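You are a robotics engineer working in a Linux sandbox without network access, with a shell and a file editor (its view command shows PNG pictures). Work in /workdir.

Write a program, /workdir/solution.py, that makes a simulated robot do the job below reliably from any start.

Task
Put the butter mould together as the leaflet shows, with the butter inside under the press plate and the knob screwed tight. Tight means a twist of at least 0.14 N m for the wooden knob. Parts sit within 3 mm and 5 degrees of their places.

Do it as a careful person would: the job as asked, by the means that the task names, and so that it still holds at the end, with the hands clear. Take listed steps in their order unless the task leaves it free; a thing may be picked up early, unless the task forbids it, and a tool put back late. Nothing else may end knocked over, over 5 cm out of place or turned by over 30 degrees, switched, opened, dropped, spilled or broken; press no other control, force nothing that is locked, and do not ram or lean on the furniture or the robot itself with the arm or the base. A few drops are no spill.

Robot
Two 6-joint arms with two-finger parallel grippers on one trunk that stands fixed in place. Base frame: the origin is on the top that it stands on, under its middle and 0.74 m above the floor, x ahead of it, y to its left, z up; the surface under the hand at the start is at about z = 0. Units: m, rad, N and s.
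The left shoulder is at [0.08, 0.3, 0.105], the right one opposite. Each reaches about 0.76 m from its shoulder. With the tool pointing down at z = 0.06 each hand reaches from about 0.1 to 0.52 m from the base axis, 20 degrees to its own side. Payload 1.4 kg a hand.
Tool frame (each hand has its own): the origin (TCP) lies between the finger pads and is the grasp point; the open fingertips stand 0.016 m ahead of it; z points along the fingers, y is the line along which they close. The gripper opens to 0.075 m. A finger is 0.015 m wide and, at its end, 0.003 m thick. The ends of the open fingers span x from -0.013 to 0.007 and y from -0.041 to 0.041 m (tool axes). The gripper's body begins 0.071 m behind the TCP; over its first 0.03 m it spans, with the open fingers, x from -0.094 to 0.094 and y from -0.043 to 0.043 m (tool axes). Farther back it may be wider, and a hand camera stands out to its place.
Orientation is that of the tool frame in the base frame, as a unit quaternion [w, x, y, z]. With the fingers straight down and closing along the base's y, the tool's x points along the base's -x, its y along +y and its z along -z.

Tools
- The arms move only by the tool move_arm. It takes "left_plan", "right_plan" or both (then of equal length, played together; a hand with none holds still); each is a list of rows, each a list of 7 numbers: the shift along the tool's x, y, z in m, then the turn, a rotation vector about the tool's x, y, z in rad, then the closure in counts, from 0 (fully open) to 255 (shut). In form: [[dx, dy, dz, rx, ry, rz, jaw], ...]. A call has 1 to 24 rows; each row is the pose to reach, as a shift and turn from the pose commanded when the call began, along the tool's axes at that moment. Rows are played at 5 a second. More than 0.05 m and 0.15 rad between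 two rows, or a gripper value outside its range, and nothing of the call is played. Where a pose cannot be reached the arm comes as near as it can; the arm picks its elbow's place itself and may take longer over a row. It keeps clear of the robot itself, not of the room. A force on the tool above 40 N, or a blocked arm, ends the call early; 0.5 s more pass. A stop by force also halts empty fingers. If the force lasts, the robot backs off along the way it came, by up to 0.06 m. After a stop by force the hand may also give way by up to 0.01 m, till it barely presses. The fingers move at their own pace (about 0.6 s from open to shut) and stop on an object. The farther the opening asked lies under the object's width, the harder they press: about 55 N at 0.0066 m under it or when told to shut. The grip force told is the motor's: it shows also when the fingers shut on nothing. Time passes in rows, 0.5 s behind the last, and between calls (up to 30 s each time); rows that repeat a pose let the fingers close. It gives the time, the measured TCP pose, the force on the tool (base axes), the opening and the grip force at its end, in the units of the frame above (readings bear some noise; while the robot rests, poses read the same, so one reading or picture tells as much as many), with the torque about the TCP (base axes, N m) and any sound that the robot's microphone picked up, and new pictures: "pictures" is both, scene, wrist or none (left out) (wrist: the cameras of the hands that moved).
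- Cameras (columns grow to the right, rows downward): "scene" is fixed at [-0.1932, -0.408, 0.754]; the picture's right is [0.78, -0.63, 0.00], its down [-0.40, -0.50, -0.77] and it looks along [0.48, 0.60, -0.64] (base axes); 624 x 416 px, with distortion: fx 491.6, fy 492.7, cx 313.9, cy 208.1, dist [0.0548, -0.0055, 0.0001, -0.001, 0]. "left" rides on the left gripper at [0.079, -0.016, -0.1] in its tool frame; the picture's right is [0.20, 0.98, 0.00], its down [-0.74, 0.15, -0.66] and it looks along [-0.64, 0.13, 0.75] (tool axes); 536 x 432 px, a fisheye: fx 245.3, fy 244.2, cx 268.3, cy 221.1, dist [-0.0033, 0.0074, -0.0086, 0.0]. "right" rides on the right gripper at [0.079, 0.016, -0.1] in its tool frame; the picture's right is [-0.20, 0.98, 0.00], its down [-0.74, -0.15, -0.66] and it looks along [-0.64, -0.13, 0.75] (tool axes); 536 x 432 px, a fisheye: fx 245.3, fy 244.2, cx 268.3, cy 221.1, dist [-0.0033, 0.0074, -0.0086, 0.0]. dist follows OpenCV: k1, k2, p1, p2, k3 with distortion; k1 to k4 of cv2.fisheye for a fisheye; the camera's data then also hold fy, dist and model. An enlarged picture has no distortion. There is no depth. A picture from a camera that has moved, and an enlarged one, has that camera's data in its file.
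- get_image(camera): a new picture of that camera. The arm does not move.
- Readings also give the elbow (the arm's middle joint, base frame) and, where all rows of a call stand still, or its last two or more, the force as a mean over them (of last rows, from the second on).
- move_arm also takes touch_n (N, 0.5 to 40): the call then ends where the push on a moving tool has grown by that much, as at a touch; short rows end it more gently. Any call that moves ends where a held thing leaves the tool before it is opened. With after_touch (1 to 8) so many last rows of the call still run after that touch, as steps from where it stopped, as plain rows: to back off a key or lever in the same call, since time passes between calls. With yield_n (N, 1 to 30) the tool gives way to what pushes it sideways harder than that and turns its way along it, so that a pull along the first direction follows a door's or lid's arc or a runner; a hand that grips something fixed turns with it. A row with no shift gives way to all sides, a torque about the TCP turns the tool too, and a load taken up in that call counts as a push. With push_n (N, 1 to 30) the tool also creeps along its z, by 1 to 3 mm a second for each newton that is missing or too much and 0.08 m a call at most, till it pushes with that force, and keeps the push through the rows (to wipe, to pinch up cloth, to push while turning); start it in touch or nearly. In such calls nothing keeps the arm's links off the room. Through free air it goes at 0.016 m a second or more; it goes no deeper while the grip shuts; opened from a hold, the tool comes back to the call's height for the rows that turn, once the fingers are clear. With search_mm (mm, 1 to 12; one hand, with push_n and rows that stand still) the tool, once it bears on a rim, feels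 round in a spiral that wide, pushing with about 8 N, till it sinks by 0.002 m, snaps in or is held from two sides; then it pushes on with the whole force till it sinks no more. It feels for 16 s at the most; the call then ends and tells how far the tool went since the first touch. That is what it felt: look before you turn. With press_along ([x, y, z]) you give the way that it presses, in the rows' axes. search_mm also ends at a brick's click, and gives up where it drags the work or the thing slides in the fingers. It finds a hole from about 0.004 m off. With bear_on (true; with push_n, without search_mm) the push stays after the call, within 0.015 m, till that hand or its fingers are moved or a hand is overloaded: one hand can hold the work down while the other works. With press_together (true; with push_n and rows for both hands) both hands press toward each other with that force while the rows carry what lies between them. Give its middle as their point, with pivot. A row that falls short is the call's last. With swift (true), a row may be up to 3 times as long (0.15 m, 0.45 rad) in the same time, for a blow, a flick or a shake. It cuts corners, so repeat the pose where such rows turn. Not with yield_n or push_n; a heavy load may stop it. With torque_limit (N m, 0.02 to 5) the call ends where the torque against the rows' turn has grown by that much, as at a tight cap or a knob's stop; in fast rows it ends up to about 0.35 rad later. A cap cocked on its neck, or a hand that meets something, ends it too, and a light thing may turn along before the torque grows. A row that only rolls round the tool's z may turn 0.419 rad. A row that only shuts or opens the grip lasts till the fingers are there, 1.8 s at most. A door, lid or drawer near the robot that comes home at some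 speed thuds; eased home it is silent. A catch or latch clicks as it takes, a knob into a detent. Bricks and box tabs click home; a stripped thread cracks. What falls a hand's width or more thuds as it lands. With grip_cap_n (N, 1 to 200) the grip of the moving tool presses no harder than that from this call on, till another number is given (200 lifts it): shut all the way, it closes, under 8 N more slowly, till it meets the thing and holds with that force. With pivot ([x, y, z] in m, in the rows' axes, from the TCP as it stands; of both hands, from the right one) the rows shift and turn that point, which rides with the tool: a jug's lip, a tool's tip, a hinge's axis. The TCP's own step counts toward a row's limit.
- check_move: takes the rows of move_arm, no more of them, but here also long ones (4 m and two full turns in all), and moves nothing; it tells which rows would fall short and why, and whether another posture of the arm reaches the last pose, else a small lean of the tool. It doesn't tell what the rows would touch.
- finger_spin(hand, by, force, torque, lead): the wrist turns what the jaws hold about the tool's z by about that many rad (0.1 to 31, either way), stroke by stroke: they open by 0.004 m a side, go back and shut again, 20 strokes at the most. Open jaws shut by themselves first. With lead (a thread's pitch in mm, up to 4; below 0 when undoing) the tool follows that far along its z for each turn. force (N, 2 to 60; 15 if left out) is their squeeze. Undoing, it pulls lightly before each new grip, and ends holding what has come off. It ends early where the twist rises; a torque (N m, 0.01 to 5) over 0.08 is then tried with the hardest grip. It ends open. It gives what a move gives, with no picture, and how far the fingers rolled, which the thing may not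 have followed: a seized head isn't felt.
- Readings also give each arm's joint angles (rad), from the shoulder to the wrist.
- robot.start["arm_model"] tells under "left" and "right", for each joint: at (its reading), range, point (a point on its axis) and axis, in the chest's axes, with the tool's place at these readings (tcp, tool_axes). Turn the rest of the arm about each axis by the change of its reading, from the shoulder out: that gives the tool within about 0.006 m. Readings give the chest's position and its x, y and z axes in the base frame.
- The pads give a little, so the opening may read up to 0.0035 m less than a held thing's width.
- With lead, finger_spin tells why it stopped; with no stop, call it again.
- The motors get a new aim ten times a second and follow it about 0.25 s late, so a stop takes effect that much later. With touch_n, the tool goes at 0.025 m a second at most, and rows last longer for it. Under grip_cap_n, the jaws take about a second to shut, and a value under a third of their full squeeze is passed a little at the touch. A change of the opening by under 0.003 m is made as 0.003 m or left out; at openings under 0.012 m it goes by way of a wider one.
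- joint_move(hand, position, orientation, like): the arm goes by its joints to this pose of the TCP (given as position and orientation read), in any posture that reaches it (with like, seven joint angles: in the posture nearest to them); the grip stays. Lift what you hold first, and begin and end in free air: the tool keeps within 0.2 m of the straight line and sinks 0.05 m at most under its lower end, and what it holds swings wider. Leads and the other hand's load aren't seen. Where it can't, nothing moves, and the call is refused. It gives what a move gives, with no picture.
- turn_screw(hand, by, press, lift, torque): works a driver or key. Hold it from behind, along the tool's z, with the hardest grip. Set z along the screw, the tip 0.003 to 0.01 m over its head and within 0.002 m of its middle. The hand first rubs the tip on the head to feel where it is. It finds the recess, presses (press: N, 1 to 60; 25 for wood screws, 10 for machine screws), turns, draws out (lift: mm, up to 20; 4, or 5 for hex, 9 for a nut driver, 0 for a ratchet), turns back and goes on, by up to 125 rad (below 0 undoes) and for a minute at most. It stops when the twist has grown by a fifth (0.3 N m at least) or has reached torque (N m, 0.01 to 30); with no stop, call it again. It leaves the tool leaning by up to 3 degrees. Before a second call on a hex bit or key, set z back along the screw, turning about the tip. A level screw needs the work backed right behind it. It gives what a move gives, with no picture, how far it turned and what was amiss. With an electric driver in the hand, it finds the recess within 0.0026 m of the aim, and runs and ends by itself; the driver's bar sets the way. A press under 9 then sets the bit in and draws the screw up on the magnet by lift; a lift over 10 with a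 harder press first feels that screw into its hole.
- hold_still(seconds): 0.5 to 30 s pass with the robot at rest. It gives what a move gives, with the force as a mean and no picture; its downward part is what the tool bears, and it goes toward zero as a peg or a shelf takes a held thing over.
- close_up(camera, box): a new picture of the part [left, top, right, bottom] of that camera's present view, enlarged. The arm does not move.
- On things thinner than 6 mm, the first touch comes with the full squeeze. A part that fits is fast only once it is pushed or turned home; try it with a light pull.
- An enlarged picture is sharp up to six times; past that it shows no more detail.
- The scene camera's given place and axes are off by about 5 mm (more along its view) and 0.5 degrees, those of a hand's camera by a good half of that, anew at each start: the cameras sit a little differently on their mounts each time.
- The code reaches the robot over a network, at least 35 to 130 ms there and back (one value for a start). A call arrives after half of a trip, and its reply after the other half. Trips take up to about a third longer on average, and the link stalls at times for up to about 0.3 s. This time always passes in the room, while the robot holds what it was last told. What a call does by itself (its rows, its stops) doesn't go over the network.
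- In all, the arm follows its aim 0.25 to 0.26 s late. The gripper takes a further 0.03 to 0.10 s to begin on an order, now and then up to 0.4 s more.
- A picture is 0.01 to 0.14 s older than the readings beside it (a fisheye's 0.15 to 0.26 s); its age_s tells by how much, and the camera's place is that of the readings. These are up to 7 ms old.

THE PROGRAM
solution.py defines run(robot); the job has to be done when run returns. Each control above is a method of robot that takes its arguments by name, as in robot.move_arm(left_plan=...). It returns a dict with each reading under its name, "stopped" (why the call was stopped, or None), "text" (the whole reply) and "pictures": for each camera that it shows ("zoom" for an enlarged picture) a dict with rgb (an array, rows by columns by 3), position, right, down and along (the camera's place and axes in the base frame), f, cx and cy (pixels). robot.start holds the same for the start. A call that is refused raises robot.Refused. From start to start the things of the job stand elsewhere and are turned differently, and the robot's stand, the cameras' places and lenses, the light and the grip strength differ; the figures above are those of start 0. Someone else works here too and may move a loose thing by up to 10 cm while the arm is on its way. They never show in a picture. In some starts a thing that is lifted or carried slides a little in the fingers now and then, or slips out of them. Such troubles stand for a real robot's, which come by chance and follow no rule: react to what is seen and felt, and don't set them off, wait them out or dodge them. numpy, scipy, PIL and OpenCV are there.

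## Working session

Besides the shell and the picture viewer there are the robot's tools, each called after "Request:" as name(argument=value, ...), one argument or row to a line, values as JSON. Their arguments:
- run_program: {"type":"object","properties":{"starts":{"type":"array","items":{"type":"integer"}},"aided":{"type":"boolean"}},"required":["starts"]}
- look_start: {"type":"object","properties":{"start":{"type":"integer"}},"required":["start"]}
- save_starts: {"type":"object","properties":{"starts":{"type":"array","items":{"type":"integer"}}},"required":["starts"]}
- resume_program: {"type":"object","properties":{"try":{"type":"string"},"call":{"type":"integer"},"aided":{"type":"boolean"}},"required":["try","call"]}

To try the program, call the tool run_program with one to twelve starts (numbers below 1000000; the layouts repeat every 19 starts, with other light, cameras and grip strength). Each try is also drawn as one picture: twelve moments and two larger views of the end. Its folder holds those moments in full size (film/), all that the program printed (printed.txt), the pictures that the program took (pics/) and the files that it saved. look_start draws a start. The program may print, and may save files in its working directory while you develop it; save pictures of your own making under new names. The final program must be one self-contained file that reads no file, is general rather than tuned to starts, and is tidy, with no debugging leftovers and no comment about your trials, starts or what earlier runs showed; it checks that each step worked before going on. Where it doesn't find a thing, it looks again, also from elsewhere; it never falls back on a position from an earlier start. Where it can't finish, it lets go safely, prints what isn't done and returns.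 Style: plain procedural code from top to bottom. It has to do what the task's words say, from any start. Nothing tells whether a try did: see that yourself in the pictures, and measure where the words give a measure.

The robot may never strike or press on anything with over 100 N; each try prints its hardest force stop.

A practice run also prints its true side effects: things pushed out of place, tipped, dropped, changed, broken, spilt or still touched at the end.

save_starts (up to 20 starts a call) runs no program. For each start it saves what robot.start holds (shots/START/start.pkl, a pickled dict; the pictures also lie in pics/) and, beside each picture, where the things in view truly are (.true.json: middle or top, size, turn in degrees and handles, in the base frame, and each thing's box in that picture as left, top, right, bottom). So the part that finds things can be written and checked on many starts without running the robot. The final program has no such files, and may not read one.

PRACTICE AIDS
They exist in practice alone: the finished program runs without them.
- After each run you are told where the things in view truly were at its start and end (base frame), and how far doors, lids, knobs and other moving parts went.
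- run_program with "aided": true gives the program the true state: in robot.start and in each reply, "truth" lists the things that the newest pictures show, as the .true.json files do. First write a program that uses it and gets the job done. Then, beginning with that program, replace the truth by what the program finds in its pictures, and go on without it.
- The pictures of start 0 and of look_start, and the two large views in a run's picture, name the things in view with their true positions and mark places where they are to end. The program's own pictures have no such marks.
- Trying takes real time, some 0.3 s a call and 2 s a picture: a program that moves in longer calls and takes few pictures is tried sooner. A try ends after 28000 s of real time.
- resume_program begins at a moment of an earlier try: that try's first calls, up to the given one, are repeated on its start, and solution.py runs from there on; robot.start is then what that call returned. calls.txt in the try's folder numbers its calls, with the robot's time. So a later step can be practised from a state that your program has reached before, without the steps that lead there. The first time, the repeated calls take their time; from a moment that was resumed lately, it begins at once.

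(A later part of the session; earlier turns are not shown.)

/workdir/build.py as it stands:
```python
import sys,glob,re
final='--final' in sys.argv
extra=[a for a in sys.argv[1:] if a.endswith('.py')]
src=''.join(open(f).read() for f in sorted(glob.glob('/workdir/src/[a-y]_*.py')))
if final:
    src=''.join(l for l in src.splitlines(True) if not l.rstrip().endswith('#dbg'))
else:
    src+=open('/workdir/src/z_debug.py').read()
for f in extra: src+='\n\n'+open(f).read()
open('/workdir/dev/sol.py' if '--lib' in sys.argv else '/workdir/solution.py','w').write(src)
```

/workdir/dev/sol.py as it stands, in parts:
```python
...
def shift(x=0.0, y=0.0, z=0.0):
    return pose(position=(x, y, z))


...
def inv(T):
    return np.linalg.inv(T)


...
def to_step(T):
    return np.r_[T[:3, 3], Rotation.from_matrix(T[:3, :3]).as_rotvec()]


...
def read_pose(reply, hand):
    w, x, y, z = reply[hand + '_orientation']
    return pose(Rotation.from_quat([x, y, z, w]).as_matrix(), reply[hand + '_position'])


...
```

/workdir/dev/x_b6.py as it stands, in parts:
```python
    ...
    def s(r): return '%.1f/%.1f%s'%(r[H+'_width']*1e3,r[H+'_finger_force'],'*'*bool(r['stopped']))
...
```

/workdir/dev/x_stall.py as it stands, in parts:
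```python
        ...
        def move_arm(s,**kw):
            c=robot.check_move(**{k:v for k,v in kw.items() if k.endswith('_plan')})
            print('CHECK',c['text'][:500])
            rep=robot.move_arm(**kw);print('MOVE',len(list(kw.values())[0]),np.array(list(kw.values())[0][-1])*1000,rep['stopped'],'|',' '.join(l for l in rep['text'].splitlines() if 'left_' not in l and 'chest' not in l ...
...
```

```bash
cd /workdir; python3 - <<'EOF'
import numpy as np,glob
def show(run,a,b):
    L=np.load(glob.glob('runs/%s*/log.npy'%run)[0]);L=L[:len(L)//3*3].reshape(-1,3,6)
    print('==',run)
    for k in range(a,b):
        l=L[k];print(k,'o%.1f ask %.1f: %.1f/%.1f%s(%.1f) %.1f/%.1f%s(%.1f)'%(l[0,1],l[1,0],l[1,1],l[1,2],'*'*int(l[1,5]),l[1,3],l[2,1],l[2,2],'*'*int(l[2,5]),l[2,3]),end=' | ' if k%3!=2 else '\n')
    print()
show('044',0,102);show('048',201,276);show('045',108,126)
EOF
```

```text
== 044
0 o55.1 ask 47.9: 48.6/3.0(1.0) 48.6/2.6(1.2) | 1 o55.8 ask 48.5: 49.0/2.1(1.1) 49.0/2.0(1.2) | 2 o55.8 ask 49.1: 49.3/1.8(1.1) 49.3/1.4(1.2)
3 o56.1 ask 49.1: 49.3/1.4(1.0) 49.3/1.2(1.2) | 4 o54.4 ask 47.6: 48.3/3.8(1.1) 47.9/4.0(1.2) | 5 o54.1 ask 47.4: 47.9/4.8(1.2) 47.9/4.3(1.1)
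6 o55.1 ask 47.9: 48.6/2.8(1.0) 48.6/3.0(1.2) | 7 o54.4 ask 47.6: 48.3/3.7(1.2) 48.3/3.8(1.2) | 8 o55.1 ask 48.2: 48.6/2.6(1.2) 48.6/2.4(1.1)
9 o54.7 ask 47.4: 47.6/5.3(1.0) 47.6/5.1(1.1) | 10 o54.7 ask 47.6: 48.3/3.4(1.2) 48.3/3.5(1.2) | 11 o56.4 ask 49.1: 49.3/0.0(1.7) 49.3/0.0(1.1)
12 o54.4 ask 47.4: 47.3/0.1(1.2) 47.3/0.0(1.2) | 13 o54.4 ask 47.1: 47.3/0.0(1.0) 47.3/0.0(1.2) | 14 o52.4 ask 45.6: 45.6/1.4(1.2) 45.6/0.9(1.1)
15 o51.7 ask 45.3: 43.9/5.3(1.0) 43.9/5.3(1.2) | 16 o51.0 ask 43.8: 43.5/7.2*(1.1) 43.5/7.5(1.1) | 17 o51.3 ask 44.4: 44.9/2.3(1.2) 44.9/2.7(1.2)
18 o52.0 ask 45.0: 45.2/2.1(1.3) 45.2/2.2(1.2) | 19 o52.4 ask 44.7: 44.9/3.0*(0.9) 44.9/3.2(1.2) | 20 o52.7 ask 45.3: 43.9/4.9(1.4) 43.9/5.0(1.2)
21 o52.0 ask 45.3: 45.2/2.1(1.0) 45.2/1.6(1.2) | 22 o51.3 ask 44.1: 43.5/7.6*(1.0) 43.5/7.0(1.2) | 23 o51.3 ask 44.1: 43.5/6.6*(1.0) 43.5/7.0(1.2)
24 o51.3 ask 44.1: 43.9/6.3*(1.1) 43.9/6.1(1.1) | 25 o51.7 ask 44.7: 45.2/1.9(1.2) 45.2/2.1(1.1) | 26 o51.0 ask 43.5: 43.9/5.2(1.0) 43.9/4.6(1.2)
27 o51.0 ask 43.5: 43.9/5.5(1.2) 43.9/5.5(1.2) | 28 o51.0 ask 44.1: 44.5/3.3(1.2) 44.5/3.4(1.2) | 29 o51.7 ask 44.1: 43.9/7.3*(1.0) 43.9/7.0(1.1)
30 o50.7 ask 44.1: 44.5/3.8(1.0) 44.5/3.7(1.1) | 31 o51.3 ask 44.7: 44.9/2.4(1.0) 44.9/2.8(1.2) | 32 o52.0 ask 45.0: 45.2/1.6(1.0) 45.2/1.7(1.2)
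33 o51.3 ask 44.1: 43.5/8.0*(1.0) 43.2/8.1(1.2) | 34 o51.3 ask 44.4: 44.9/2.7(1.1) 44.9/2.1(1.2) | 35 o51.7 ask 44.7: 43.9/7.3(1.0) 43.5/6.5(1.1)
36 o51.7 ask 44.4: 43.9/5.8*(1.1) 43.9/5.9(1.1) | 37 o50.7 ask 43.5: 43.5/8.0*(1.1) 43.5/7.8(1.2) | 38 o50.3 ask 43.5: 44.2/4.4(1.1) 44.2/4.7(1.2)
39 o52.4 ask 44.7: 44.9/2.9*(1.0) 44.5/2.4(1.1) | 40 o50.7 ask 44.1: 44.5/3.6(1.2) 44.5/4.3(1.2) | 41 o51.3 ask 44.7: 44.9/2.1(1.2) 44.9/3.4(1.2)
42 o51.0 ask 44.1: 44.5/3.7(1.1) 44.5/3.3(1.2) | 43 o51.7 ask 44.7: 44.9/2.4(1.2) 44.9/2.5(1.1) | 44 o51.0 ask 44.7: 43.9/5.7(1.0) 43.9/5.6(1.2)
45 o51.0 ask 43.5: 43.5/7.5*(1.1) 43.5/7.8(1.1) | 46 o52.4 ask 45.0: 43.9/5.8(1.0) 43.9/5.6(1.2) | 47 o51.0 ask 44.1: 44.5/3.2(1.2) 44.5/3.8(1.2)
48 o51.7 ask 45.3: 45.9/0.1(1.9) 45.9/0.0(1.2) | 49 o50.7 ask 43.8: 43.9/0.3(1.2) 43.9/0.1(1.2) | 50 o49.6 ask 42.4: 41.1/5.7(1.3) 40.8/5.2(1.4)
51 o50.0 ask 42.9: 42.8/0.8(1.2) 42.8/0.3(1.1) | 52 o47.9 ask 41.2: 41.5/2.8(1.2) 41.5/3.4(1.2) | 53 o49.6 ask 42.4: 42.2/0.2(1.5) 42.2/0.0(1.2)
54 o48.3 ask 41.5: 41.1/0.0(1.1) 41.1/0.1(1.2) | 55 o47.3 ask 40.6: 40.5/0.7(1.2) 40.5/0.0(1.1) | 56 o46.2 ask 39.4: 39.8/2.2(1.2) 39.8/1.6(1.2)
57 o45.6 ask 38.8: 39.4/2.6(1.1) 39.4/2.9(1.2) | 58 o47.3 ask 39.7: 39.4/2.2(1.2) 39.4/1.7(1.1) | 59 o46.6 ask 40.0: 39.8/1.5(1.3) 39.8/1.1(1.2)
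60 o45.9 ask 39.4: 39.4/3.1(1.1) 39.4/2.0(1.2) | 61 o46.2 ask 39.7: 39.8/1.2(1.0) 39.8/1.5(1.2) | 62 o46.6 ask 39.7: 40.1/1.4(1.2) 40.1/1.7(1.2)
63 o45.9 ask 38.8: 38.1/7.8*(1.1) 38.1/8.3(1.2) | 64 o45.9 ask 39.4: 39.4/2.2*(1.1) 39.4/2.6(1.1) | 65 o45.6 ask 38.8: 39.1/3.9(1.0) 39.1/3.2(1.2)
66 o47.3 ask 39.7: 38.4/5.7(1.4) 38.4/6.4(1.1) | 67 o45.6 ask 38.2: 38.1/7.2*(1.1) 38.1/7.4(1.2) | 68 o46.2 ask 39.4: 39.4/2.6(1.2) 39.4/2.4(1.2)
69 o46.6 ask 39.7: 39.8/1.6(1.0) 39.8/1.4(1.2) | 70 o45.9 ask 38.8: 39.4/3.2(1.0) 39.4/2.5(1.2) | 71 o45.2 ask 38.2: 39.1/3.9(1.2) 39.1/3.6(1.1)
72 o45.9 ask 39.1: 39.4/2.4(1.2) 39.4/1.9(1.2) | 73 o45.6 ask 37.9: 38.4/5.5(1.0) 38.4/5.3(1.2) | 74 o45.6 ask 38.8: 39.1/3.8(1.2) 39.1/2.8(1.1)
75 o46.2 ask 39.1: 39.4/2.2(1.2) 39.4/2.1(1.1) | 76 o45.6 ask 38.5: 39.1/2.8(1.0) 39.1/3.2(1.2) | 77 o45.2 ask 37.9: 38.1/8.4*(1.1) 37.7/8.7(1.2)
78 o44.9 ask 37.9: 38.8/4.3(1.1) 38.8/4.7(1.2) | 79 o45.9 ask 39.1: 39.4/2.7(1.1) 39.4/2.0*(1.1) | 80 o45.2 ask 38.5: 39.1/4.1(1.0) 39.1/3.7(1.2)
81 o45.9 ask 38.8: 38.1/7.6*(1.0) 38.1/7.2(1.2) | 82 o46.2 ask 38.8: 38.4/6.8*(1.0) 38.4/6.8(1.1) | 83 o45.6 ask 38.5: 39.1/3.2(1.2) 39.1/3.0(1.2)
84 o46.2 ask 39.1: 39.4/2.7(1.1) 39.4/2.7(1.2) | 85 o45.6 ask 38.5: 39.1/2.5(1.2) 39.1/3.9(1.1) | 86 o45.2 ask 38.5: 38.8/3.9(1.0) 38.8/4.1(1.2)
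87 o44.9 ask 38.2: 38.8/4.4(1.6) 38.8/4.3(1.2) | 88 o46.9 ask 39.7: 39.8/0.1(1.6) 39.8/0.0(1.2) | 89 o45.6 ask 38.2: 38.8/0.0(1.2) 38.8/0.0(1.2)
90 o43.9 ask 37.1: 37.1/2.6*(1.0) 37.1/2.7(1.2) | 91 o43.2 ask 36.8: 36.0/6.1(1.1) 36.0/6.7(1.2) | 92 o45.2 ask 38.2: 38.1/0.3(1.0) 38.1/0.3(1.2)
93 o43.2 ask 36.5: 36.7/3.2(1.2) 36.7/3.9(1.2) | 94 o42.8 ask 36.2: 36.4/4.1(1.1) 36.4/3.3(1.2) | 95 o42.5 ask 35.9: 36.4/4.4(1.1) 36.4/4.5(1.2)
96 o44.5 ask 37.4: 37.7/1.4(1.2) 37.7/0.7(1.1) | 97 o42.5 ask 35.9: 36.4/5.0(1.0) 36.4/4.0(1.2) | 98 o43.5 ask 35.9: 36.4/4.2(1.1) 36.4/4.8(1.2)
99 o43.2 ask 35.9: 36.0/0.0*(1.6) 36.0/0.1(1.2) | 100 o41.8 ask 35.0: 35.0/0.5(1.1) 35.0/0.4(1.2) | 101 o41.8 ask 34.4: 34.3/1.4(1.2) 34.3/0.8(1.3)

== 048
201 o58.1 ask 45.9: 47.3/6.4(1.2) 47.3/6.4(1.6) | 202 o66.3 ask 45.9: 46.9/7.6(1.4) 46.9/8.9(1.6) | 203 o59.2 ask 45.9: 47.3/7.2(1.1) 47.3/7.0(1.6)
204 o64.3 ask 45.9: 46.2/4.6*(1.3) 46.6/5.1(1.6) | 205 o65.6 ask 45.9: 46.2/5.2(1.2) 46.2/4.6(1.5) | 206 o70.4 ask 45.9: 46.2/5.9(1.2) 46.2/5.3(1.5)
207 o56.4 ask 45.9: 46.2/5.6(1.0) 46.2/5.3(1.6) | 208 o63.2 ask 45.9: 45.9/8.0*(1.0) 45.6/8.1(1.6) | 209 o67.7 ask 45.9: 46.6/4.7(1.1) 46.6/5.3(1.6)
210 o58.5 ask 45.9: 46.6/5.3(1.2) 46.6/4.9(1.6) | 211 o61.5 ask 45.9: 46.6/5.1(1.2) 46.6/4.9(1.6) | 212 o56.4 ask 45.9: 46.2/5.6(1.1) 46.2/5.1(1.6)
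213 o67.3 ask 45.9: 46.2/5.3(1.2) 46.2/5.4(1.5) | 214 o57.5 ask 45.9: 45.6/0.0*(1.1) 45.6/0.0(1.6) | 215 o58.8 ask 42.1: 42.2/2.6(1.2) 42.2/2.4(1.6)
216 o66.0 ask 42.1: 42.5/1.4(1.1) 42.5/2.5(1.6) | 217 o59.5 ask 42.1: 41.1/5.8(1.4) 41.1/5.8(1.6) | 218 o66.0 ask 42.1: 42.5/2.2(1.1) 42.5/2.0(1.6)
219 o64.3 ask 42.1: 41.1/5.7(1.4) 41.1/4.8(1.5) | 220 o66.3 ask 42.1: 41.1/5.7(1.4) 41.1/5.9(1.6) | 221 o54.1 ask 42.1: 42.5/1.6(1.2) 42.5/1.8(1.6)
222 o53.4 ask 42.1: 41.1/6.2(1.4) 41.1/6.5(1.5) | 223 o53.0 ask 42.1: 42.5/1.8(1.2) 42.5/1.6(1.6) | 224 o65.3 ask 42.1: 41.1/5.7(1.4) 41.1/5.7(1.6)
225 o62.2 ask 42.1: 42.5/1.6(1.2) 42.5/1.2(1.6) | 226 o59.5 ask 42.1: 41.1/5.9(1.4) 41.1/5.8(1.6) | 227 o54.1 ask 42.1: 42.5/1.9(1.2) 42.5/1.4(1.5)
228 o62.6 ask 42.1: 41.1/6.2(1.4) 41.1/5.9(1.6) | 229 o57.1 ask 42.1: 42.5/1.4(1.2) 42.5/1.7(1.6) | 230 o63.2 ask 42.1: 41.1/6.1(1.4) 41.1/5.5(1.6)
231 o59.2 ask 42.1: 42.5/1.6(1.4) 42.5/1.3(1.6) | 232 o60.5 ask 42.1: 41.1/5.7(1.4) 41.1/5.6(1.6) | 233 o64.3 ask 42.1: 42.5/2.1(1.1) 42.5/1.6(1.6)
234 o53.4 ask 42.1: 41.1/5.7(1.4) 41.1/5.7(1.6) | 235 o61.2 ask 42.1: 42.5/2.0(1.2) 42.5/1.3(1.6) | 236 o55.4 ask 42.1: 41.1/5.8(1.3) 41.1/5.8(1.6)
237 o64.9 ask 42.1: 42.5/1.3(1.2) 42.5/2.2(1.5) | 238 o59.5 ask 42.1: 41.1/6.6(1.4) 41.1/5.8(1.6) | 239 o68.0 ask 42.1: 42.5/1.7(1.2) 42.5/2.0(1.6)
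240 o54.4 ask 42.1: 41.1/6.1(1.4) 41.1/6.0(1.5) | 241 o67.0 ask 42.1: 42.5/2.2(1.2) 42.5/1.9(1.6) | 242 o64.3 ask 42.1: 41.1/5.6(1.4) 41.1/5.7(1.6)
243 o59.2 ask 42.1: 42.2/0.1(1.8) 42.2/0.0(1.6) | 244 o61.2 ask 38.8: 37.7/7.0(1.4) 37.7/7.1(1.5) | 245 o57.8 ask 38.8: 39.1/1.2(1.2) 39.1/1.7(1.6)
246 o59.2 ask 38.8: 37.7/6.9(1.4) 37.7/6.7(1.5) | 247 o62.9 ask 38.8: 39.1/1.3(1.2) 39.1/1.5(1.6) | 248 o49.3 ask 38.8: 38.1/5.9(1.4) 38.1/5.5(1.6)
249 o61.9 ask 38.8: 37.7/6.7(1.1) 37.7/6.9(1.6) | 250 o54.1 ask 38.8: 39.1/2.2(1.2) 39.1/2.4(1.5) | 251 o53.0 ask 38.8: 38.1/5.7(1.4) 38.1/5.9(1.6)
252 o63.9 ask 38.8: 37.7/7.2(1.2) 37.7/6.6(1.6) | 253 o60.9 ask 38.8: 39.1/2.2(1.1) 39.1/1.9(1.6) | 254 o56.1 ask 38.8: 38.1/6.4(1.4) 38.1/6.1(1.5)
255 o55.1 ask 38.8: 38.1/6.0*(0.9) 38.1/6.3(1.6) | 256 o61.9 ask 38.8: 37.7/6.9(1.2) 37.7/7.3(1.5) | 257 o49.6 ask 38.8: 39.1/1.8(1.0) 39.1/2.0(1.6)
258 o60.2 ask 38.8: 38.1/6.0(1.4) 38.1/6.1(1.6) | 259 o60.9 ask 38.8: 38.4/0.0(1.9) 38.4/0.1(1.5) | 260 o57.5 ask 35.0: 35.4/6.9(1.4) 35.4/7.1(1.6)
261 o49.3 ask 35.0: 35.4/8.0(1.1) 35.4/8.3(1.6) | 262 o57.1 ask 35.0: 35.0/0.1*(1.3) 35.0/0.0(1.6) | 263 o44.9 ask 31.5: 31.3/8.1*(1.4) 31.3/7.8(1.6)
264 o47.3 ask 31.5: 32.0/3.8(1.1) 32.0/3.8(1.6) | 265 o47.9 ask 31.5: 32.0/4.7(1.2) 32.0/4.2(1.5) | 266 o50.0 ask 31.5: 31.3/7.8*(1.2) 31.3/7.6(1.5)
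267 o43.5 ask 31.5: 32.0/3.4(1.2) 32.0/3.5(1.6) | 268 o47.9 ask 31.5: 32.0/4.8(1.2) 32.0/4.9(1.6) | 269 o40.8 ask 31.5: 31.3/7.4*(1.0) 31.3/7.8(1.6)
270 o53.4 ask 31.5: 32.0/3.9(1.2) 32.0/3.5(1.6) | 271 o55.1 ask 31.5: 32.0/4.4(1.2) 32.0/4.7(1.6) | 272 o43.9 ask 31.5: 31.6/0.2(1.9) 31.6/0.2(1.5)
273 o49.6 ask 28.2: 28.9/8.2(1.4) 28.9/8.2(1.6) | 274 o50.7 ask 28.2: 29.2/6.6(1.5) 29.2/7.0(1.6) | 275 o53.0 ask 28.2: 29.2/5.9(1.2) 29.2/6.2(1.5)

== 045
108 o53.7 ask 46.8: 47.6/5.0(1.2) 47.6/5.1(1.1) | 109 o58.5 ask 46.5: 47.6/5.3(1.2) 47.6/5.0(1.2) | 110 o58.5 ask 46.5: 47.6/5.3(1.1) 47.6/5.2(1.2)
111 o53.7 ask 46.8: 47.6/5.0(1.2) 47.6/5.2(1.2) | 112 o58.5 ask 46.5: 47.6/5.3(1.2) 47.6/5.1(1.2) | 113 o53.7 ask 46.8: 47.6/4.9(1.2) 47.6/5.4(1.2)
114 o59.5 ask 46.5: 47.6/5.8(1.2) 47.6/5.8(1.1) | 115 o57.5 ask 46.5: 47.6/5.7(1.6) 47.6/5.8(1.3) | 116 o60.5 ask 47.6: 48.3/3.2(1.2) 48.3/3.2(1.2)
117 o54.1 ask 47.4: 47.9/4.4(1.2) 47.9/4.0(1.2) | 118 o59.8 ask 46.8: 46.6/0.0*(1.3) 46.6/0.1(1.1) | 119 o51.7 ask 45.0: 44.5/0.1(1.0) 44.5/0.0(1.2)
120 o51.7 ask 42.9: 42.8/1.9(1.2) 42.8/2.0(1.2) | 121 o52.0 ask 42.1: 42.5/2.7(1.1) 42.5/3.0(1.2) | 122 o55.8 ask 41.8: 42.2/3.4(1.2) 42.2/3.4(1.2)
123 o52.4 ask 41.5: 42.2/4.8(1.2) 42.2/4.4(1.2) | 124 o50.0 ask 42.1: 42.8/2.6(1.1) 42.8/3.1(1.2) | 125 o49.6 ask 41.8: 42.2/3.4(1.2) 42.2/3.7(1.2)
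```

```bash
cd /workdir; cat > dev/t_phase.py <<'EOF'
import numpy as np,glob,cv2,sys
im=np.full((900,1500,3),255,np.uint8)
for n,run in enumerate(sys.argv[1:]):
    L=np.load(glob.glob('/workdir/runs/%s*/log.npy'%run)[0]);L=L[:len(L)//3*3].reshape(-1,3,6)
    if run=='045': L=L[:250]
    o,ask,w,F=L[:,0,1],L[:,1,0],L[:,2,1],L[:,2,2]
    fr=(o-ask)%1
    x0,y0=(n%3)*500,(n//3)*450
    cv2.putText(im,run,(x0+10,y0+20),0,.6,(0,0,0))
    for v in (-2,-1,0,1): cv2.line(im,(x0+20,y0+200-v*100),(x0+470,y0+200-v*100),(200,200,200) if v else (0,0,0))
    cv2.line(im,(x0+245,y0),(x0+245,y0+440),(200,200,200))
    rng=np.random.default_rng(0)
    for k in range(len(L)):
        if F[k]<1: continue
        y=w[k]-F[k]/6.5-ask[k]
        c=(0,0,255) if L[k,1,5] else tuple(int(v) for v in cv2.applyColorMap(np.uint8([[min(255,F[k]*28)]]),cv2.COLORMAP_VIRIDIS)[0,0])
        cv2.circle(im,(int(x0+20+450*fr[k]+rng.normal(0,3)),int(y0+200-100*y)),3,c,-1)
cv2.imwrite('/workdir/pics/phase.png',im)
EOF
python3 dev/t_phase.py 044 045 048 054 047
```

```text
(no output)
```

View /workdir/pics/phase.png

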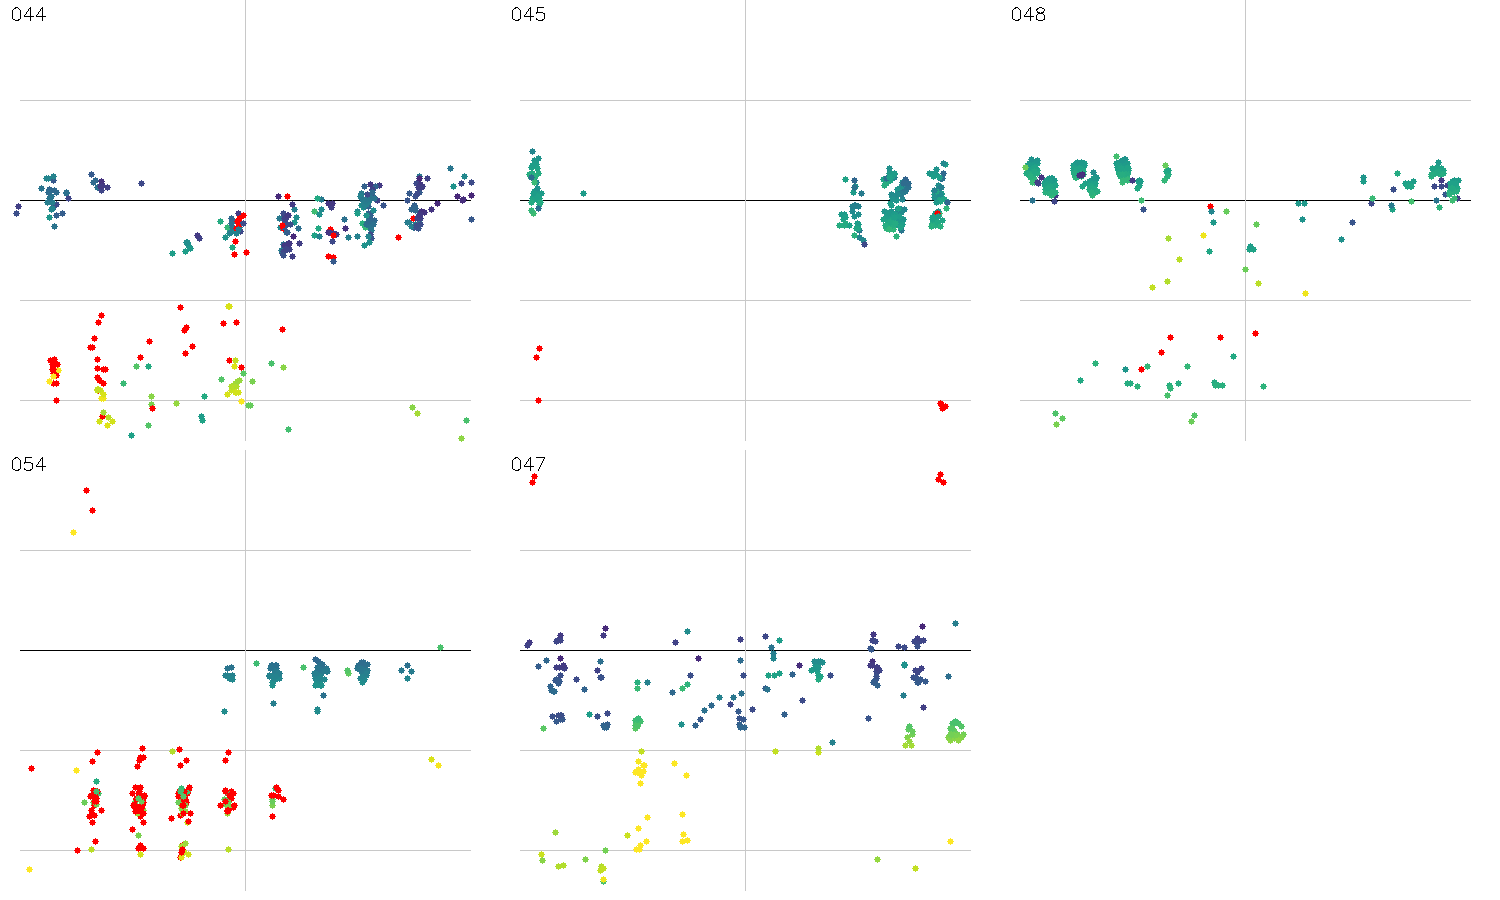

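```bash
cd /workdir; python3 - <<'EOF'
import numpy as np,glob
def show(run,a,b):
    L=np.load(glob.glob('runs/%s*/log.npy'%run)[0]);L=L[:len(L)//3*3].reshape(-1,3,6)
    print('==',run)
    for k in range(a,b):
        l=L[k];print(k,'o%.1f ask %.1f: %.1f/%.1f%s(%.1f) %.1f/%.1f%s'%(l[0,1],l[1,0],l[1,1],l[1,2],'*'*int(l[1,5]),l[1,3],l[2,1],l[2,2],'*'*int(l[2,5])),end=' | ' if k%3!=2 else '\n')
    print()
show('047',0,24);show('047',201,231)
EOF
```

```text
== 047
0 o69.0 ask 47.9: 48.3/3.1(1.2) 48.3/3.0 | 1 o66.3 ask 47.9: 47.9/4.1(1.2) 47.9/4.6 | 2 o64.9 ask 47.9: 47.6/0.1(1.6) 47.6/0.3
3 o62.6 ask 46.2: 45.6/0.2(1.2) 45.6/0.1 | 4 o66.6 ask 44.1: 43.9/2.4(1.2) 43.9/2.6 | 5 o67.0 ask 44.1: 44.2/1.7(1.2) 44.2/2.0
6 o65.3 ask 44.1: 44.2/1.8(1.1) 44.2/2.3 | 7 o66.3 ask 44.1: 42.8/5.9(1.2) 42.8/6.5 | 8 o64.6 ask 44.1: 44.5/2.0(1.2) 44.5/1.8
9 o67.7 ask 44.1: 43.9/2.4(1.2) 43.9/2.8 | 10 o66.0 ask 44.1: 44.5/1.8(1.2) 44.5/0.1 | 11 o59.5 ask 43.2: 42.8/0.2(1.2) 42.8/0.3
12 o63.9 ask 41.5: 41.1/1.3(1.2) 41.1/1.2 | 13 o58.1 ask 41.5: 41.5/0.7(1.2) 41.5/1.2 | 14 o63.6 ask 41.5: 41.1/1.6(1.2) 41.5/2.1
15 o59.5 ask 41.5: 41.8/0.3(1.2) 41.8/0.3 | 16 o62.9 ask 40.3: 40.5/2.9(1.2) 40.5/2.9 | 17 o60.5 ask 40.3: 39.4/6.6(1.2) 39.4/7.2
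18 o59.2 ask 40.3: 40.5/0.0(1.7) 40.5/0.1 | 19 o58.5 ask 39.1: 38.8/0.3(1.2) 38.8/0.3 | 20 o54.7 ask 37.4: 37.7/2.2(1.2) 37.7/1.8
21 o54.7 ask 37.4: 37.4/3.0(1.2) 37.4/3.1 | 22 o59.2 ask 37.4: 37.7/1.9(1.2) 37.7/2.0 | 23 o58.5 ask 37.4: 37.4/2.2(1.2) 37.4/2.9

== 047
201 o40.5 ask 23.2: 23.1/10.3(1.3) 23.1/10.7 | 202 o44.2 ask 23.2: 23.5/7.1(1.6) 23.5/7.1 | 203 o41.5 ask 23.2: 22.1/45.7(1.4) 22.1/46.1
204 o44.2 ask 23.2: 23.5/7.9(1.4) 23.5/7.0 | 205 o43.5 ask 23.2: 23.5/8.8(1.4) 23.5/9.2 | 206 o46.2 ask 23.2: 23.5/6.7(1.3) 23.5/6.4
207 o40.5 ask 23.2: 22.1/46.4(1.4) 22.1/47.1 | 208 o43.2 ask 23.2: 23.5/7.0(1.4) 23.5/7.4 | 209 o44.5 ask 23.2: 23.5/9.5(1.6) 23.5/9.7
210 o41.1 ask 23.2: 23.5/6.7(1.4) 23.5/7.2 | 211 o42.5 ask 23.2: 22.1/47.5(1.4) 22.1/47.2 | 212 o40.1 ask 23.2: 23.5/7.0(1.4) 23.5/6.9
213 o44.5 ask 23.2: 23.5/8.7(1.5) 23.5/9.2 | 214 o40.5 ask 23.2: 23.5/7.4(1.4) 23.5/6.8 | 215 o42.5 ask 23.2: 22.1/47.4(1.4) 22.1/47.3
216 o46.2 ask 23.2: 23.5/8.1(1.4) 23.5/7.0 | 217 o42.5 ask 23.2: 23.1/11.3(1.6) 23.1/11.8 | 218 o46.2 ask 23.2: 23.5/7.6(1.4) 23.5/7.4
219 o44.5 ask 23.2: 23.5/6.8(1.3) 23.8/6.2 | 220 o46.6 ask 23.2: 22.1/46.5(1.4) 22.1/46.2 | 221 o40.1 ask 23.2: 23.5/7.3(1.4) 23.5/7.9
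222 o40.5 ask 23.2: 23.5/9.5(1.6) 23.5/8.3 | 223 o40.5 ask 23.2: 23.5/7.1(1.4) 23.5/6.7 | 224 o45.6 ask 23.2: 22.1/46.8(1.4) 22.1/47.0
225 o44.2 ask 23.2: 23.5/7.0(1.4) 23.5/7.6 | 226 o43.5 ask 23.2: 23.5/5.2(1.4) 23.8/5.8 | 227 o40.8 ask 23.2: 22.1/46.6(1.4) 22.1/46.3
228 o44.2 ask 23.2: 23.5/7.3(1.4) 23.5/7.3 | 229 o42.5 ask 23.2: 23.1/12.2(1.4) 23.1/11.6 | 230 o45.2 ask 23.2: 23.5/7.7(1.3) 23.5/7.4
```

```bash
cd /workdir; cat > dev/x_b7.py <<'EOF'
def run(robot):
    H,*modes=open('/workdir/dev/b7.txt').read().split()
    aim=[read_pose(robot.start,H)];home=aim[0];T=[robot.start['clock']];log=[]
    W=lambda j:75*(1-j/255);J=lambda w:round(255*(1-w/75))
    def mv(rows,jaws,**k):
        r=robot.move_arm(**{H+'_plan':[[*map(float,to_step(inv(aim[0])@X)),int(jaw)] for X,jaw in zip(rows,jaws)]},**k)
        aim[0]=read_pose(r,H) if r['stopped'] else rows[-1]
        log.append((W(jaws[0]),r[H+'_width']*1e3,r[H+'_finger_force'],r['clock']-T[0],len(rows),bool(r['stopped'])));T[0]=r['clock']
        return r
    rng=np.random.default_rng(int(time.time()));w0=49.5
    for k,mode in enumerate(m[0] for m in modes for _ in range(int(m[1:]))):
        o=mv([home]*2,[J(min(75,w0+rng.uniform(8,22)))]*2)[H+'_width']*1e3
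        if mode in 'AB': j=J(w0-2.2+rng.uniform(-.5,.5))
        else:
            n=np.round(o-(w0-2.3));j=J(o-n+.32)
        wide=j-3*(mode in 'ABD')
        mv([home]*(1 if mode=='B' else 2),[j,wide])
        r=mv([shift(z=z*(k%4==0))@home for z in (.004,.008,.004,0,0)],[wide]*5)
        w,f=r[H+'_width']*1e3,r[H+'_finger_force']
        w0=.7*w0+.3*(w+min(f,6)/3.1+max(f-6,0)/5) if f>2 else w+f/3 if f>.7 else w-1.5
        if w0<30: break
    np.save('log.npy',np.array(log));mv([home]*2,[J(62)]*2)
EOF
cat > dev/t_b7.py <<'EOF'
import numpy as np,sys,glob
L=np.load(sorted(glob.glob('/workdir/runs/*/log.npy'))[-1]).reshape(-1,3,6)
H,*modes=open('/workdir/dev/b7.txt').read().split();a=0
for m in modes:
    S=L[a:a+int(m[1:])];a+=int(m[1:])
    if not len(S): break
    o,ask,w,F=S[:,0,1],S[:,1,0],S[:,2,1],S[:,2,2];fr=(o-ask)%1;y=w-F/6.5-ask;ok=F>1
    sec=ok&(y<-.85)
    print(m,len(S),'low',(~ok).sum(),'second',sec.sum(),'stars',S[:,1:,5].sum(0),'F',np.percentile(F[ok],[0,5,50,95,100]).round(1),'w0',[float((w+F/3.2)[k:k+7].mean().round(1)) for k in range(0,len(S),20)])
    print('   by fr',[(int(sec[(fr*10).astype(int)==b].sum()),int(ok[(fr*10).astype(int)==b].sum())) for b in range(10)],'lowk',np.nonzero(~ok)[0][:12])
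EOF
echo "right D120 C120 B60 A60" > dev/b7.txt; python3 build.py dev/x_b7.py
```

```text
(no output)
```

Request:
resume_program(
  try="051_start36",
  call=282,
  aided=true,
)

```text
start 36: the program ran to its end; ended at 1173 s after 472 calls; force stops 0; side effects: bm butter broken; picture: runs/056_start36/film.png
truly, at the start (base frame, m): mould base middle [0.3, 0.012, 0.011], turned -156.0 degrees; mould side middle [0.231, 0.3, 0.045], turned 114.0 degrees; mould end middle [0.452, 0.262, 0.04], turned -84.0 degrees; mould clamp middle [0.193, -0.159, 0.02], turned -81.0 degrees; mould side middle [0.286, 0.324, 0.045], turned 114.0 degrees; mould end middle [0.458, 0.202, 0.04], turned -84.0 degrees; mould clamp middle [0.191, -0.422, 0.02], turned 88.0 degrees; butter block middle [0.458, -0.221, 0.029], turned -90.0 degrees; press plate middle [0.477, -0.381, 0.016], turned -20.0 degrees; wooden knob middle [0.291, -0.146, 0.019], turned 57.0 degrees; end holder middle [0.455, 0.232, 0.012], turned -84.0 degrees; butter dish middle [0.458, -0.221, 0.005], turned -90.0 degrees; side holder middle [0.259, 0.312, 0.012], turned -66.0 degrees; leaflet middle [0.667, -0.058, 0.133], turned -94.0 degrees; scrubbing brush middle [0.71, 0.473, 0.042], turned -96.0 degrees
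truly, at the end (base frame, m): mould base middle [0.3, 0.012, 0.011], turned -156.0 degrees; mould side middle [0.314, -0.019, 0.047], turned 25.0 degrees; mould end middle [0.359, 0.04, 0.052], turned -156.0 degrees; mould clamp middle [0.222, -0.023, 0.072], turned 25.0 degrees; mould side middle [0.285, 0.044, 0.047], turned -156.0 degrees; mould end middle [0.239, -0.015, 0.052], turned -156.0 degrees; mould clamp middle [0.377, 0.048, 0.072], turned 24.0 degrees; butter block middle [0.456, -0.225, 0.029], turned -91.0 degrees; press plate middle [0.477, -0.381, 0.016], turned -20.0 degrees; wooden knob middle [0.291, -0.146, 0.019], turned 57.0 degrees; butter dish middle [0.459, -0.22, 0.005], turned -90.0 degrees; side holder middle [0.259, 0.312, 0.012], turned -66.0 degrees; leaflet middle [0.667, -0.058, 0.133], turned -94.0 degrees; end holder middle [0.455, 0.232, 0.012], turned -84.0 degrees
```

```bash
cd /workdir; python3 dev/t_b7.py
```

```text
D120 120 low 6 second 24 stars [1. 0.] F [ 2.7  3.3  5.3  8.5 16. ] w0 [49.4, 49.4, 39.8, 39.9, 40.0, 33.0]
   by fr [(0, 0), (0, 0), (0, 0), (0, 0), (0, 0), (9, 32), (1, 33), (13, 43), (1, 6), (0, 0)] lowk [33 34 36 87 90 92]
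C120 37 low 1 second 9 stars [3. 0.] F [1.3 3.8 5.1 8.8 9.2] w0 [33.1, 30.8]
   by fr [(0, 0), (0, 0), (0, 0), (0, 0), (0, 0), (1, 7), (0, 7), (5, 16), (3, 6), (0, 0)] lowk [36]
```

```bash
cd /workdir; cat > dev/t_show.py <<'EOF'
import numpy as np,glob,sys
L=np.load(sorted(glob.glob('/workdir/runs/*/log.npy'))[-1]);L=L[:len(L)//3*3].reshape(-1,3,6)
a,b=map(int,sys.argv[1:])
for k in range(a,b):
    l=L[k];print(k,'o%.1f a%.1f fr%.2f: %.1f/%.1f%s(%.1f) %.1f/%.1f%s'%(l[0,1],l[1,0],(l[0,1]-l[1,0])%1,l[1,1],l[1,2],'*'*int(l[1,5]),l[1,3],l[2,1],l[2,2],'*'*int(l[2,5])),end=' | ' if k%3!=2 else '\n')
EOF
python3 dev/t_show.py 0 96
```

```text
0 o61.0 a47.4 fr0.65: 47.8/4.8(1.2) 47.8/4.7 | 1 o68.9 a47.4 fr0.55: 47.8/5.8(1.2) 47.8/5.8 | 2 o62.6 a47.9 fr0.66: 48.3/3.3(1.0) 48.3/3.0
3 o68.3 a47.6 fr0.65: 48.1/4.0(1.2) 48.1/4.5 | 4 o59.9 a47.4 fr0.55: 47.8/4.8(1.2) 47.8/4.6 | 5 o62.9 a47.4 fr0.55: 47.3/7.0(1.3) 47.3/7.2
6 o66.4 a47.6 fr0.75: 48.1/4.3(1.1) 48.1/4.4 | 7 o65.1 a47.4 fr0.75: 47.8/4.6(1.2) 47.8/4.4 | 8 o57.8 a47.1 fr0.74: 47.8/5.0(1.2) 47.8/5.2
9 o65.6 a47.9 fr0.66: 47.5/6.1(1.2) 47.5/6.9 | 10 o60.5 a47.9 fr0.56: 48.3/4.2(1.1) 48.1/4.7 | 11 o69.1 a47.4 fr0.75: 47.3/7.1(1.3) 47.3/6.9
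12 o71.3 a47.6 fr0.65: 48.1/4.6(1.2) 48.1/4.4 | 13 o64.0 a47.4 fr0.65: 47.8/5.0(1.2) 47.8/4.9 | 14 o61.8 a47.1 fr0.74: 47.8/5.5(1.4) 47.8/5.2
15 o65.9 a47.4 fr0.55: 47.3/7.3*(1.2) 47.3/7.5 | 16 o66.2 a47.6 fr0.55: 48.1/4.3(1.2) 47.8/3.7 | 17 o57.8 a47.1 fr0.74: 47.0/9.0(1.2) 47.0/8.7
18 o62.9 a47.4 fr0.55: 47.8/5.2(1.2) 47.8/5.3 | 19 o61.8 a47.1 fr0.74: 47.8/5.8(1.2) 47.8/5.1 | 20 o61.8 a47.1 fr0.74: 47.8/5.3(1.2) 47.5/5.8
21 o64.5 a47.9 fr0.56: 48.3/4.1(1.0) 48.3/3.5 | 22 o67.2 a47.6 fr0.55: 48.1/4.4(1.2) 48.1/4.2 | 23 o59.1 a47.4 fr0.75: 47.8/4.8(1.1) 47.8/5.8
24 o66.7 a47.9 fr0.76: 47.3/7.3(1.2) 47.3/7.3 | 25 o61.3 a47.6 fr0.65: 48.1/4.3(1.2) 48.1/4.9 | 26 o65.9 a47.4 fr0.55: 47.8/5.4(1.2) 47.8/4.3
27 o65.9 a47.4 fr0.55: 47.0/7.5(1.4) 47.0/8.2 | 28 o65.1 a47.4 fr0.75: 47.5/6.8(1.3) 47.5/6.5 | 29 o63.5 a47.9 fr0.56: 47.5/6.5(1.4) 47.5/7.4
30 o69.4 a47.6 fr0.75: 48.1/3.7(1.2) 48.1/4.0 | 31 o68.0 a47.4 fr0.65: 47.8/4.7(1.1) 47.8/4.4 | 32 o61.8 a47.1 fr0.74: 47.0/8.4(1.1) 47.0/8.2
33 o64.8 a47.1 fr0.74: 47.5/0.0(1.6) 47.5/0.0 | 34 o56.7 a44.1 fr0.58: 44.0/1.2(1.2) 44.0/0.7 | 35 o51.8 a40.0 fr0.80: 41.8/8.1(1.0) 41.8/7.9
36 o61.0 a41.2 fr0.82: 41.8/0.1(1.5) 41.8/0.2 | 37 o54.8 a38.2 fr0.56: 38.6/4.1(1.1) 38.6/4.6 | 38 o51.6 a37.9 fr0.66: 38.3/4.6(1.1) 38.3/4.6
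39 o54.3 a37.6 fr0.65: 38.1/5.1(1.2) 38.1/5.2 | 40 o52.1 a38.5 fr0.57: 38.9/3.2(1.2) 38.9/2.7 | 41 o49.7 a37.9 fr0.76: 38.6/4.7(1.0) 38.6/4.4
42 o53.5 a37.9 fr0.56: 38.3/4.9(1.2) 38.3/5.4 | 43 o55.4 a37.6 fr0.75: 38.1/5.4(1.2) 38.1/5.4 | 44 o52.1 a38.5 fr0.57: 38.9/3.3(1.3) 38.6/3.3
45 o53.7 a37.9 fr0.76: 37.8/7.7(1.1) 37.8/7.4 | 46 o53.7 a37.9 fr0.76: 38.3/4.5(1.1) 38.3/3.8 | 47 o56.4 a37.6 fr0.75: 37.5/9.8(1.4) 37.5/9.8
48 o60.5 a37.9 fr0.56: 38.9/2.8(1.2) 38.9/2.9 | 49 o55.9 a38.2 fr0.66: 38.6/4.1(1.1) 38.6/4.5 | 50 o54.5 a37.9 fr0.56: 38.3/4.0(1.1) 38.3/4.5
51 o56.4 a37.6 fr0.75: 37.5/9.7(1.4) 37.5/10.4 | 52 o56.4 a37.6 fr0.75: 37.8/7.7(1.4) 37.8/7.5 | 53 o54.8 a38.2 fr0.56: 38.6/4.4(1.2) 38.6/4.3
54 o60.5 a37.9 fr0.56: 38.3/4.7(1.2) 38.3/4.4 | 55 o51.3 a37.6 fr0.65: 38.1/5.4(1.2) 38.1/5.5 | 56 o61.3 a37.6 fr0.65: 38.1/5.8(1.2) 38.1/6.1
57 o56.2 a37.6 fr0.55: 38.1/5.4(1.1) 38.1/6.1 | 58 o52.1 a38.5 fr0.57: 38.6/3.4(1.1) 38.6/3.3 | 59 o57.8 a38.2 fr0.56: 37.8/6.9(1.4) 37.8/7.1
60 o58.9 a38.2 fr0.66: 38.6/3.7(1.4) 38.6/3.7 | 61 o51.6 a37.9 fr0.66: 38.3/4.5(1.2) 38.3/4.9 | 62 o51.3 a37.6 fr0.65: 38.1/4.8(1.2) 38.1/5.5
63 o49.1 a37.4 fr0.75: 37.5/8.7(1.3) 37.5/8.4 | 64 o49.7 a37.9 fr0.76: 38.3/5.4(1.1) 38.3/4.5 | 65 o57.2 a37.6 fr0.55: 38.1/5.5(1.1) 38.1/5.7
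66 o59.1 a37.4 fr0.75: 37.5/8.1(1.3) 37.5/8.2 | 67 o56.7 a37.9 fr0.76: 38.3/4.7(1.2) 38.3/4.7 | 68 o54.3 a37.6 fr0.65: 38.1/5.4(1.2) 38.1/5.3
69 o48.3 a37.6 fr0.65: 38.1/5.7(1.0) 38.1/6.2 | 70 o58.3 a37.6 fr0.65: 38.1/5.1(1.2) 38.1/5.3 | 71 o56.2 a37.6 fr0.55: 37.8/8.0(1.4) 37.8/8.0
72 o52.9 a38.2 fr0.66: 38.6/4.6(1.1) 38.6/3.9 | 73 o58.6 a37.9 fr0.66: 38.3/4.9(1.1) 38.3/4.8 | 74 o59.4 a37.6 fr0.75: 38.1/5.2(1.2) 38.1/5.4
75 o53.2 a37.6 fr0.55: 38.1/5.3(1.2) 38.1/5.9 | 76 o50.2 a37.6 fr0.55: 37.8/7.7(1.4) 37.8/7.4 | 77 o50.8 a38.2 fr0.56: 38.6/4.0(1.1) 38.6/4.2
78 o61.6 a37.9 fr0.66: 38.3/4.7(1.1) 38.3/4.6 | 79 o49.4 a37.6 fr0.75: 38.1/5.4(1.1) 38.1/5.5 | 80 o52.1 a37.4 fr0.75: 37.3/11.6(1.2) 37.3/11.7
81 o55.4 a37.6 fr0.75: 38.1/5.1(1.2) 38.1/5.4 | 82 o52.1 a38.5 fr0.57: 38.9/3.0(1.2) 38.6/3.7 | 83 o49.7 a37.9 fr0.76: 38.6/4.0(1.2) 38.6/4.0
84 o55.6 a37.9 fr0.66: 38.3/5.5(1.2) 38.3/4.9 | 85 o61.3 a37.6 fr0.65: 38.1/5.7(1.2) 38.1/5.4 | 86 o53.2 a37.6 fr0.55: 38.1/5.7(1.2) 38.1/5.4
87 o59.1 a37.4 fr0.75: 38.1/0.0(1.6) 38.1/0.1 | 88 o54.3 a34.7 fr0.59: 35.1/8.5(1.4) 35.1/8.2 | 89 o57.0 a35.3 fr0.71: 35.9/4.9(1.2) 35.9/4.6
90 o51.8 a35.0 fr0.80: 35.9/0.0(1.7) 35.9/0.0 | 91 o51.0 a32.4 fr0.65: 32.9/6.8(1.1) 32.9/7.3 | 92 o55.9 a32.4 fr0.55: 33.5/0.1(1.7) 33.5/0.1
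93 o43.5 a29.7 fr0.79: 30.2/15.4(1.2) 30.2/16.0 | 94 o46.2 a30.6 fr0.61: 31.3/6.5(1.2) 31.3/6.1 | 95 o50.2 a30.6 fr0.61: 31.3/6.1(1.2) 31.3/5.5
```

```bash
cd /workdir; echo "right C200" > dev/b7.txt
```

```text
(no output)
```

Request:
resume_program(
  try="051_start36",
  call=282,
  aided=true,
)

```text
start 36: the program ran to its end; ended at 1332 s after 601 calls; force stops 0; side effects: none; picture: runs/057_start36/film.png
truly, at the start (base frame, m): mould base middle [0.3, 0.012, 0.011], turned -156.0 degrees; mould side middle [0.231, 0.3, 0.045], turned 114.0 degrees; mould end middle [0.452, 0.262, 0.04], turned -84.0 degrees; mould clamp middle [0.193, -0.159, 0.02], turned -81.0 degrees; mould side middle [0.286, 0.324, 0.045], turned 114.0 degrees; mould end middle [0.458, 0.202, 0.04], turned -84.0 degrees; mould clamp middle [0.191, -0.422, 0.02], turned 88.0 degrees; butter block middle [0.458, -0.221, 0.029], turned -90.0 degrees; press plate middle [0.477, -0.381, 0.016], turned -20.0 degrees; wooden knob middle [0.291, -0.146, 0.019], turned 57.0 degrees; end holder middle [0.455, 0.232, 0.012], turned -84.0 degrees; butter dish middle [0.458, -0.221, 0.005], turned -90.0 degrees; side holder middle [0.259, 0.312, 0.012], turned -66.0 degrees; leaflet middle [0.667, -0.058, 0.133], turned -94.0 degrees; scrubbing brush middle [0.71, 0.473, 0.042], turned -96.0 degrees
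truly, at the end (base frame, m): mould base middle [0.3, 0.012, 0.011], turned -156.0 degrees; mould side middle [0.314, -0.019, 0.047], turned 25.0 degrees; mould end middle [0.359, 0.04, 0.052], turned -156.0 degrees; mould clamp middle [0.222, -0.023, 0.072], turned 25.0 degrees; mould side middle [0.285, 0.044, 0.047], turned -156.0 degrees; mould end middle [0.239, -0.015, 0.052], turned -156.0 degrees; mould clamp middle [0.377, 0.048, 0.072], turned 24.0 degrees; butter block middle [0.457, -0.224, 0.029], turned -91.0 degrees; press plate middle [0.477, -0.381, 0.016], turned -20.0 degrees; wooden knob middle [0.291, -0.146, 0.019], turned 57.0 degrees; butter dish middle [0.46, -0.221, 0.005], turned -90.0 degrees; side holder middle [0.259, 0.312, 0.012], turned -66.0 degrees; leaflet middle [0.667, -0.058, 0.133], turned -94.0 degrees; end holder middle [0.455, 0.232, 0.012], turned -84.0 degrees
```

```bash
cd /workdir; python3 dev/t_b7.py; python3 dev/t_show.py 0 45
```

```text
C200 200 low 0 second 60 stars [54.  0.] F [ 3.1  3.8  5.4  9.  10.9] w0 [49.3, 49.4, 49.3, 49.3, 49.5, 49.5, 49.4, 49.5, 49.5, 49.3]
   by fr [(0, 0), (0, 0), (0, 0), (0, 0), (0, 0), (18, 72), (12, 66), (30, 62), (0, 0), (0, 0)] lowk []
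0 o61.0 a47.4 fr0.65: 47.8/4.8(1.2) 47.8/4.7 | 1 o70.7 a47.1 fr0.64: 46.7/9.2(1.4) 46.7/8.9 | 2 o59.7 a47.1 fr0.64: 47.0/8.2*(1.1) 47.0/7.8
3 o58.1 a47.4 fr0.75: 47.8/5.1(1.0) 47.8/4.4 | 4 o60.8 a47.1 fr0.74: 47.8/5.3(1.2) 47.8/5.5 | 5 o67.8 a47.1 fr0.74: 47.5/5.4(1.2) 47.5/5.4
6 o58.6 a47.1 fr0.54: 47.5/6.1(1.1) 47.5/5.6 | 7 o65.6 a47.1 fr0.54: 47.5/5.6(1.2) 47.5/6.4 | 8 o69.4 a47.6 fr0.75: 47.5/6.6*(1.1) 47.3/7.0
9 o64.3 a47.6 fr0.65: 48.1/4.3(1.2) 48.1/4.5 | 10 o65.1 a47.4 fr0.75: 47.8/4.8(1.2) 47.8/4.7 | 11 o58.9 a47.4 fr0.55: 47.8/4.8(1.4) 47.8/5.0
12 o60.8 a47.1 fr0.74: 47.8/5.8(1.0) 47.8/5.9 | 13 o58.6 a47.9 fr0.66: 48.3/4.0(1.1) 48.3/3.6 | 14 o67.2 a47.6 fr0.55: 48.1/4.3(1.2) 48.1/4.7
15 o68.0 a47.4 fr0.65: 47.8/5.1(1.4) 47.8/4.6 | 16 o68.9 a47.4 fr0.55: 47.3/7.1*(1.1) 47.3/6.8 | 17 o69.4 a47.6 fr0.75: 48.1/4.6(1.2) 48.1/4.4
18 o65.1 a47.4 fr0.75: 47.8/4.7(1.2) 47.8/4.3 | 19 o70.7 a47.1 fr0.64: 47.0/8.5*(1.1) 47.0/8.2 | 20 o61.8 a47.1 fr0.74: 46.7/9.5*(1.1) 46.7/8.7
21 o58.9 a47.4 fr0.55: 47.8/5.1(1.2) 47.8/5.1 | 22 o57.8 a47.1 fr0.74: 47.5/5.8(1.2) 47.5/5.4 | 23 o59.7 a47.1 fr0.64: 47.5/5.3(1.2) 47.5/5.4
24 o69.7 a47.1 fr0.64: 47.5/5.8(1.2) 47.5/6.8 | 25 o66.7 a47.1 fr0.64: 47.5/5.9(1.1) 47.5/5.7 | 26 o64.5 a47.9 fr0.56: 48.3/4.0(1.1) 48.3/3.7
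27 o68.3 a47.6 fr0.65: 48.1/4.9(1.3) 48.1/5.1 | 28 o71.0 a47.4 fr0.65: 47.8/5.3(1.1) 47.8/5.4 | 29 o61.8 a47.1 fr0.74: 47.8/5.0(1.2) 47.8/4.9
30 o68.6 a47.9 fr0.66: 48.3/3.4(1.2) 48.3/4.3 | 31 o57.2 a47.6 fr0.55: 48.1/4.2(1.0) 48.1/4.0 | 32 o69.9 a47.4 fr0.55: 47.0/8.0*(1.0) 47.0/7.8
33 o69.9 a47.4 fr0.55: 47.8/4.8(1.2) 47.8/4.6 | 34 o66.7 a47.1 fr0.64: 46.7/9.0*(1.1) 46.7/9.0 | 35 o65.9 a47.4 fr0.55: 47.3/6.5*(1.1) 47.3/6.9
36 o62.1 a47.4 fr0.75: 47.0/8.1*(1.0) 47.0/7.7 | 37 o69.9 a47.4 fr0.55: 47.8/4.9(1.2) 47.8/4.7 | 38 o64.8 a47.1 fr0.74: 47.0/8.4*(1.1) 47.0/8.3
39 o68.0 a47.4 fr0.65: 47.8/4.9(1.2) 47.8/5.2 | 40 o69.9 a47.4 fr0.55: 47.0/7.9*(1.0) 47.0/7.4 | 41 o62.9 a47.4 fr0.55: 47.8/4.4(1.2) 47.8/4.9
42 o65.9 a47.4 fr0.55: 47.8/5.4(1.2) 47.8/5.3 | 43 o64.8 a47.1 fr0.74: 47.5/5.1(1.4) 47.8/5.2 | 44 o69.7 a47.1 fr0.64: 47.5/6.0(1.2) 47.5/5.6
```

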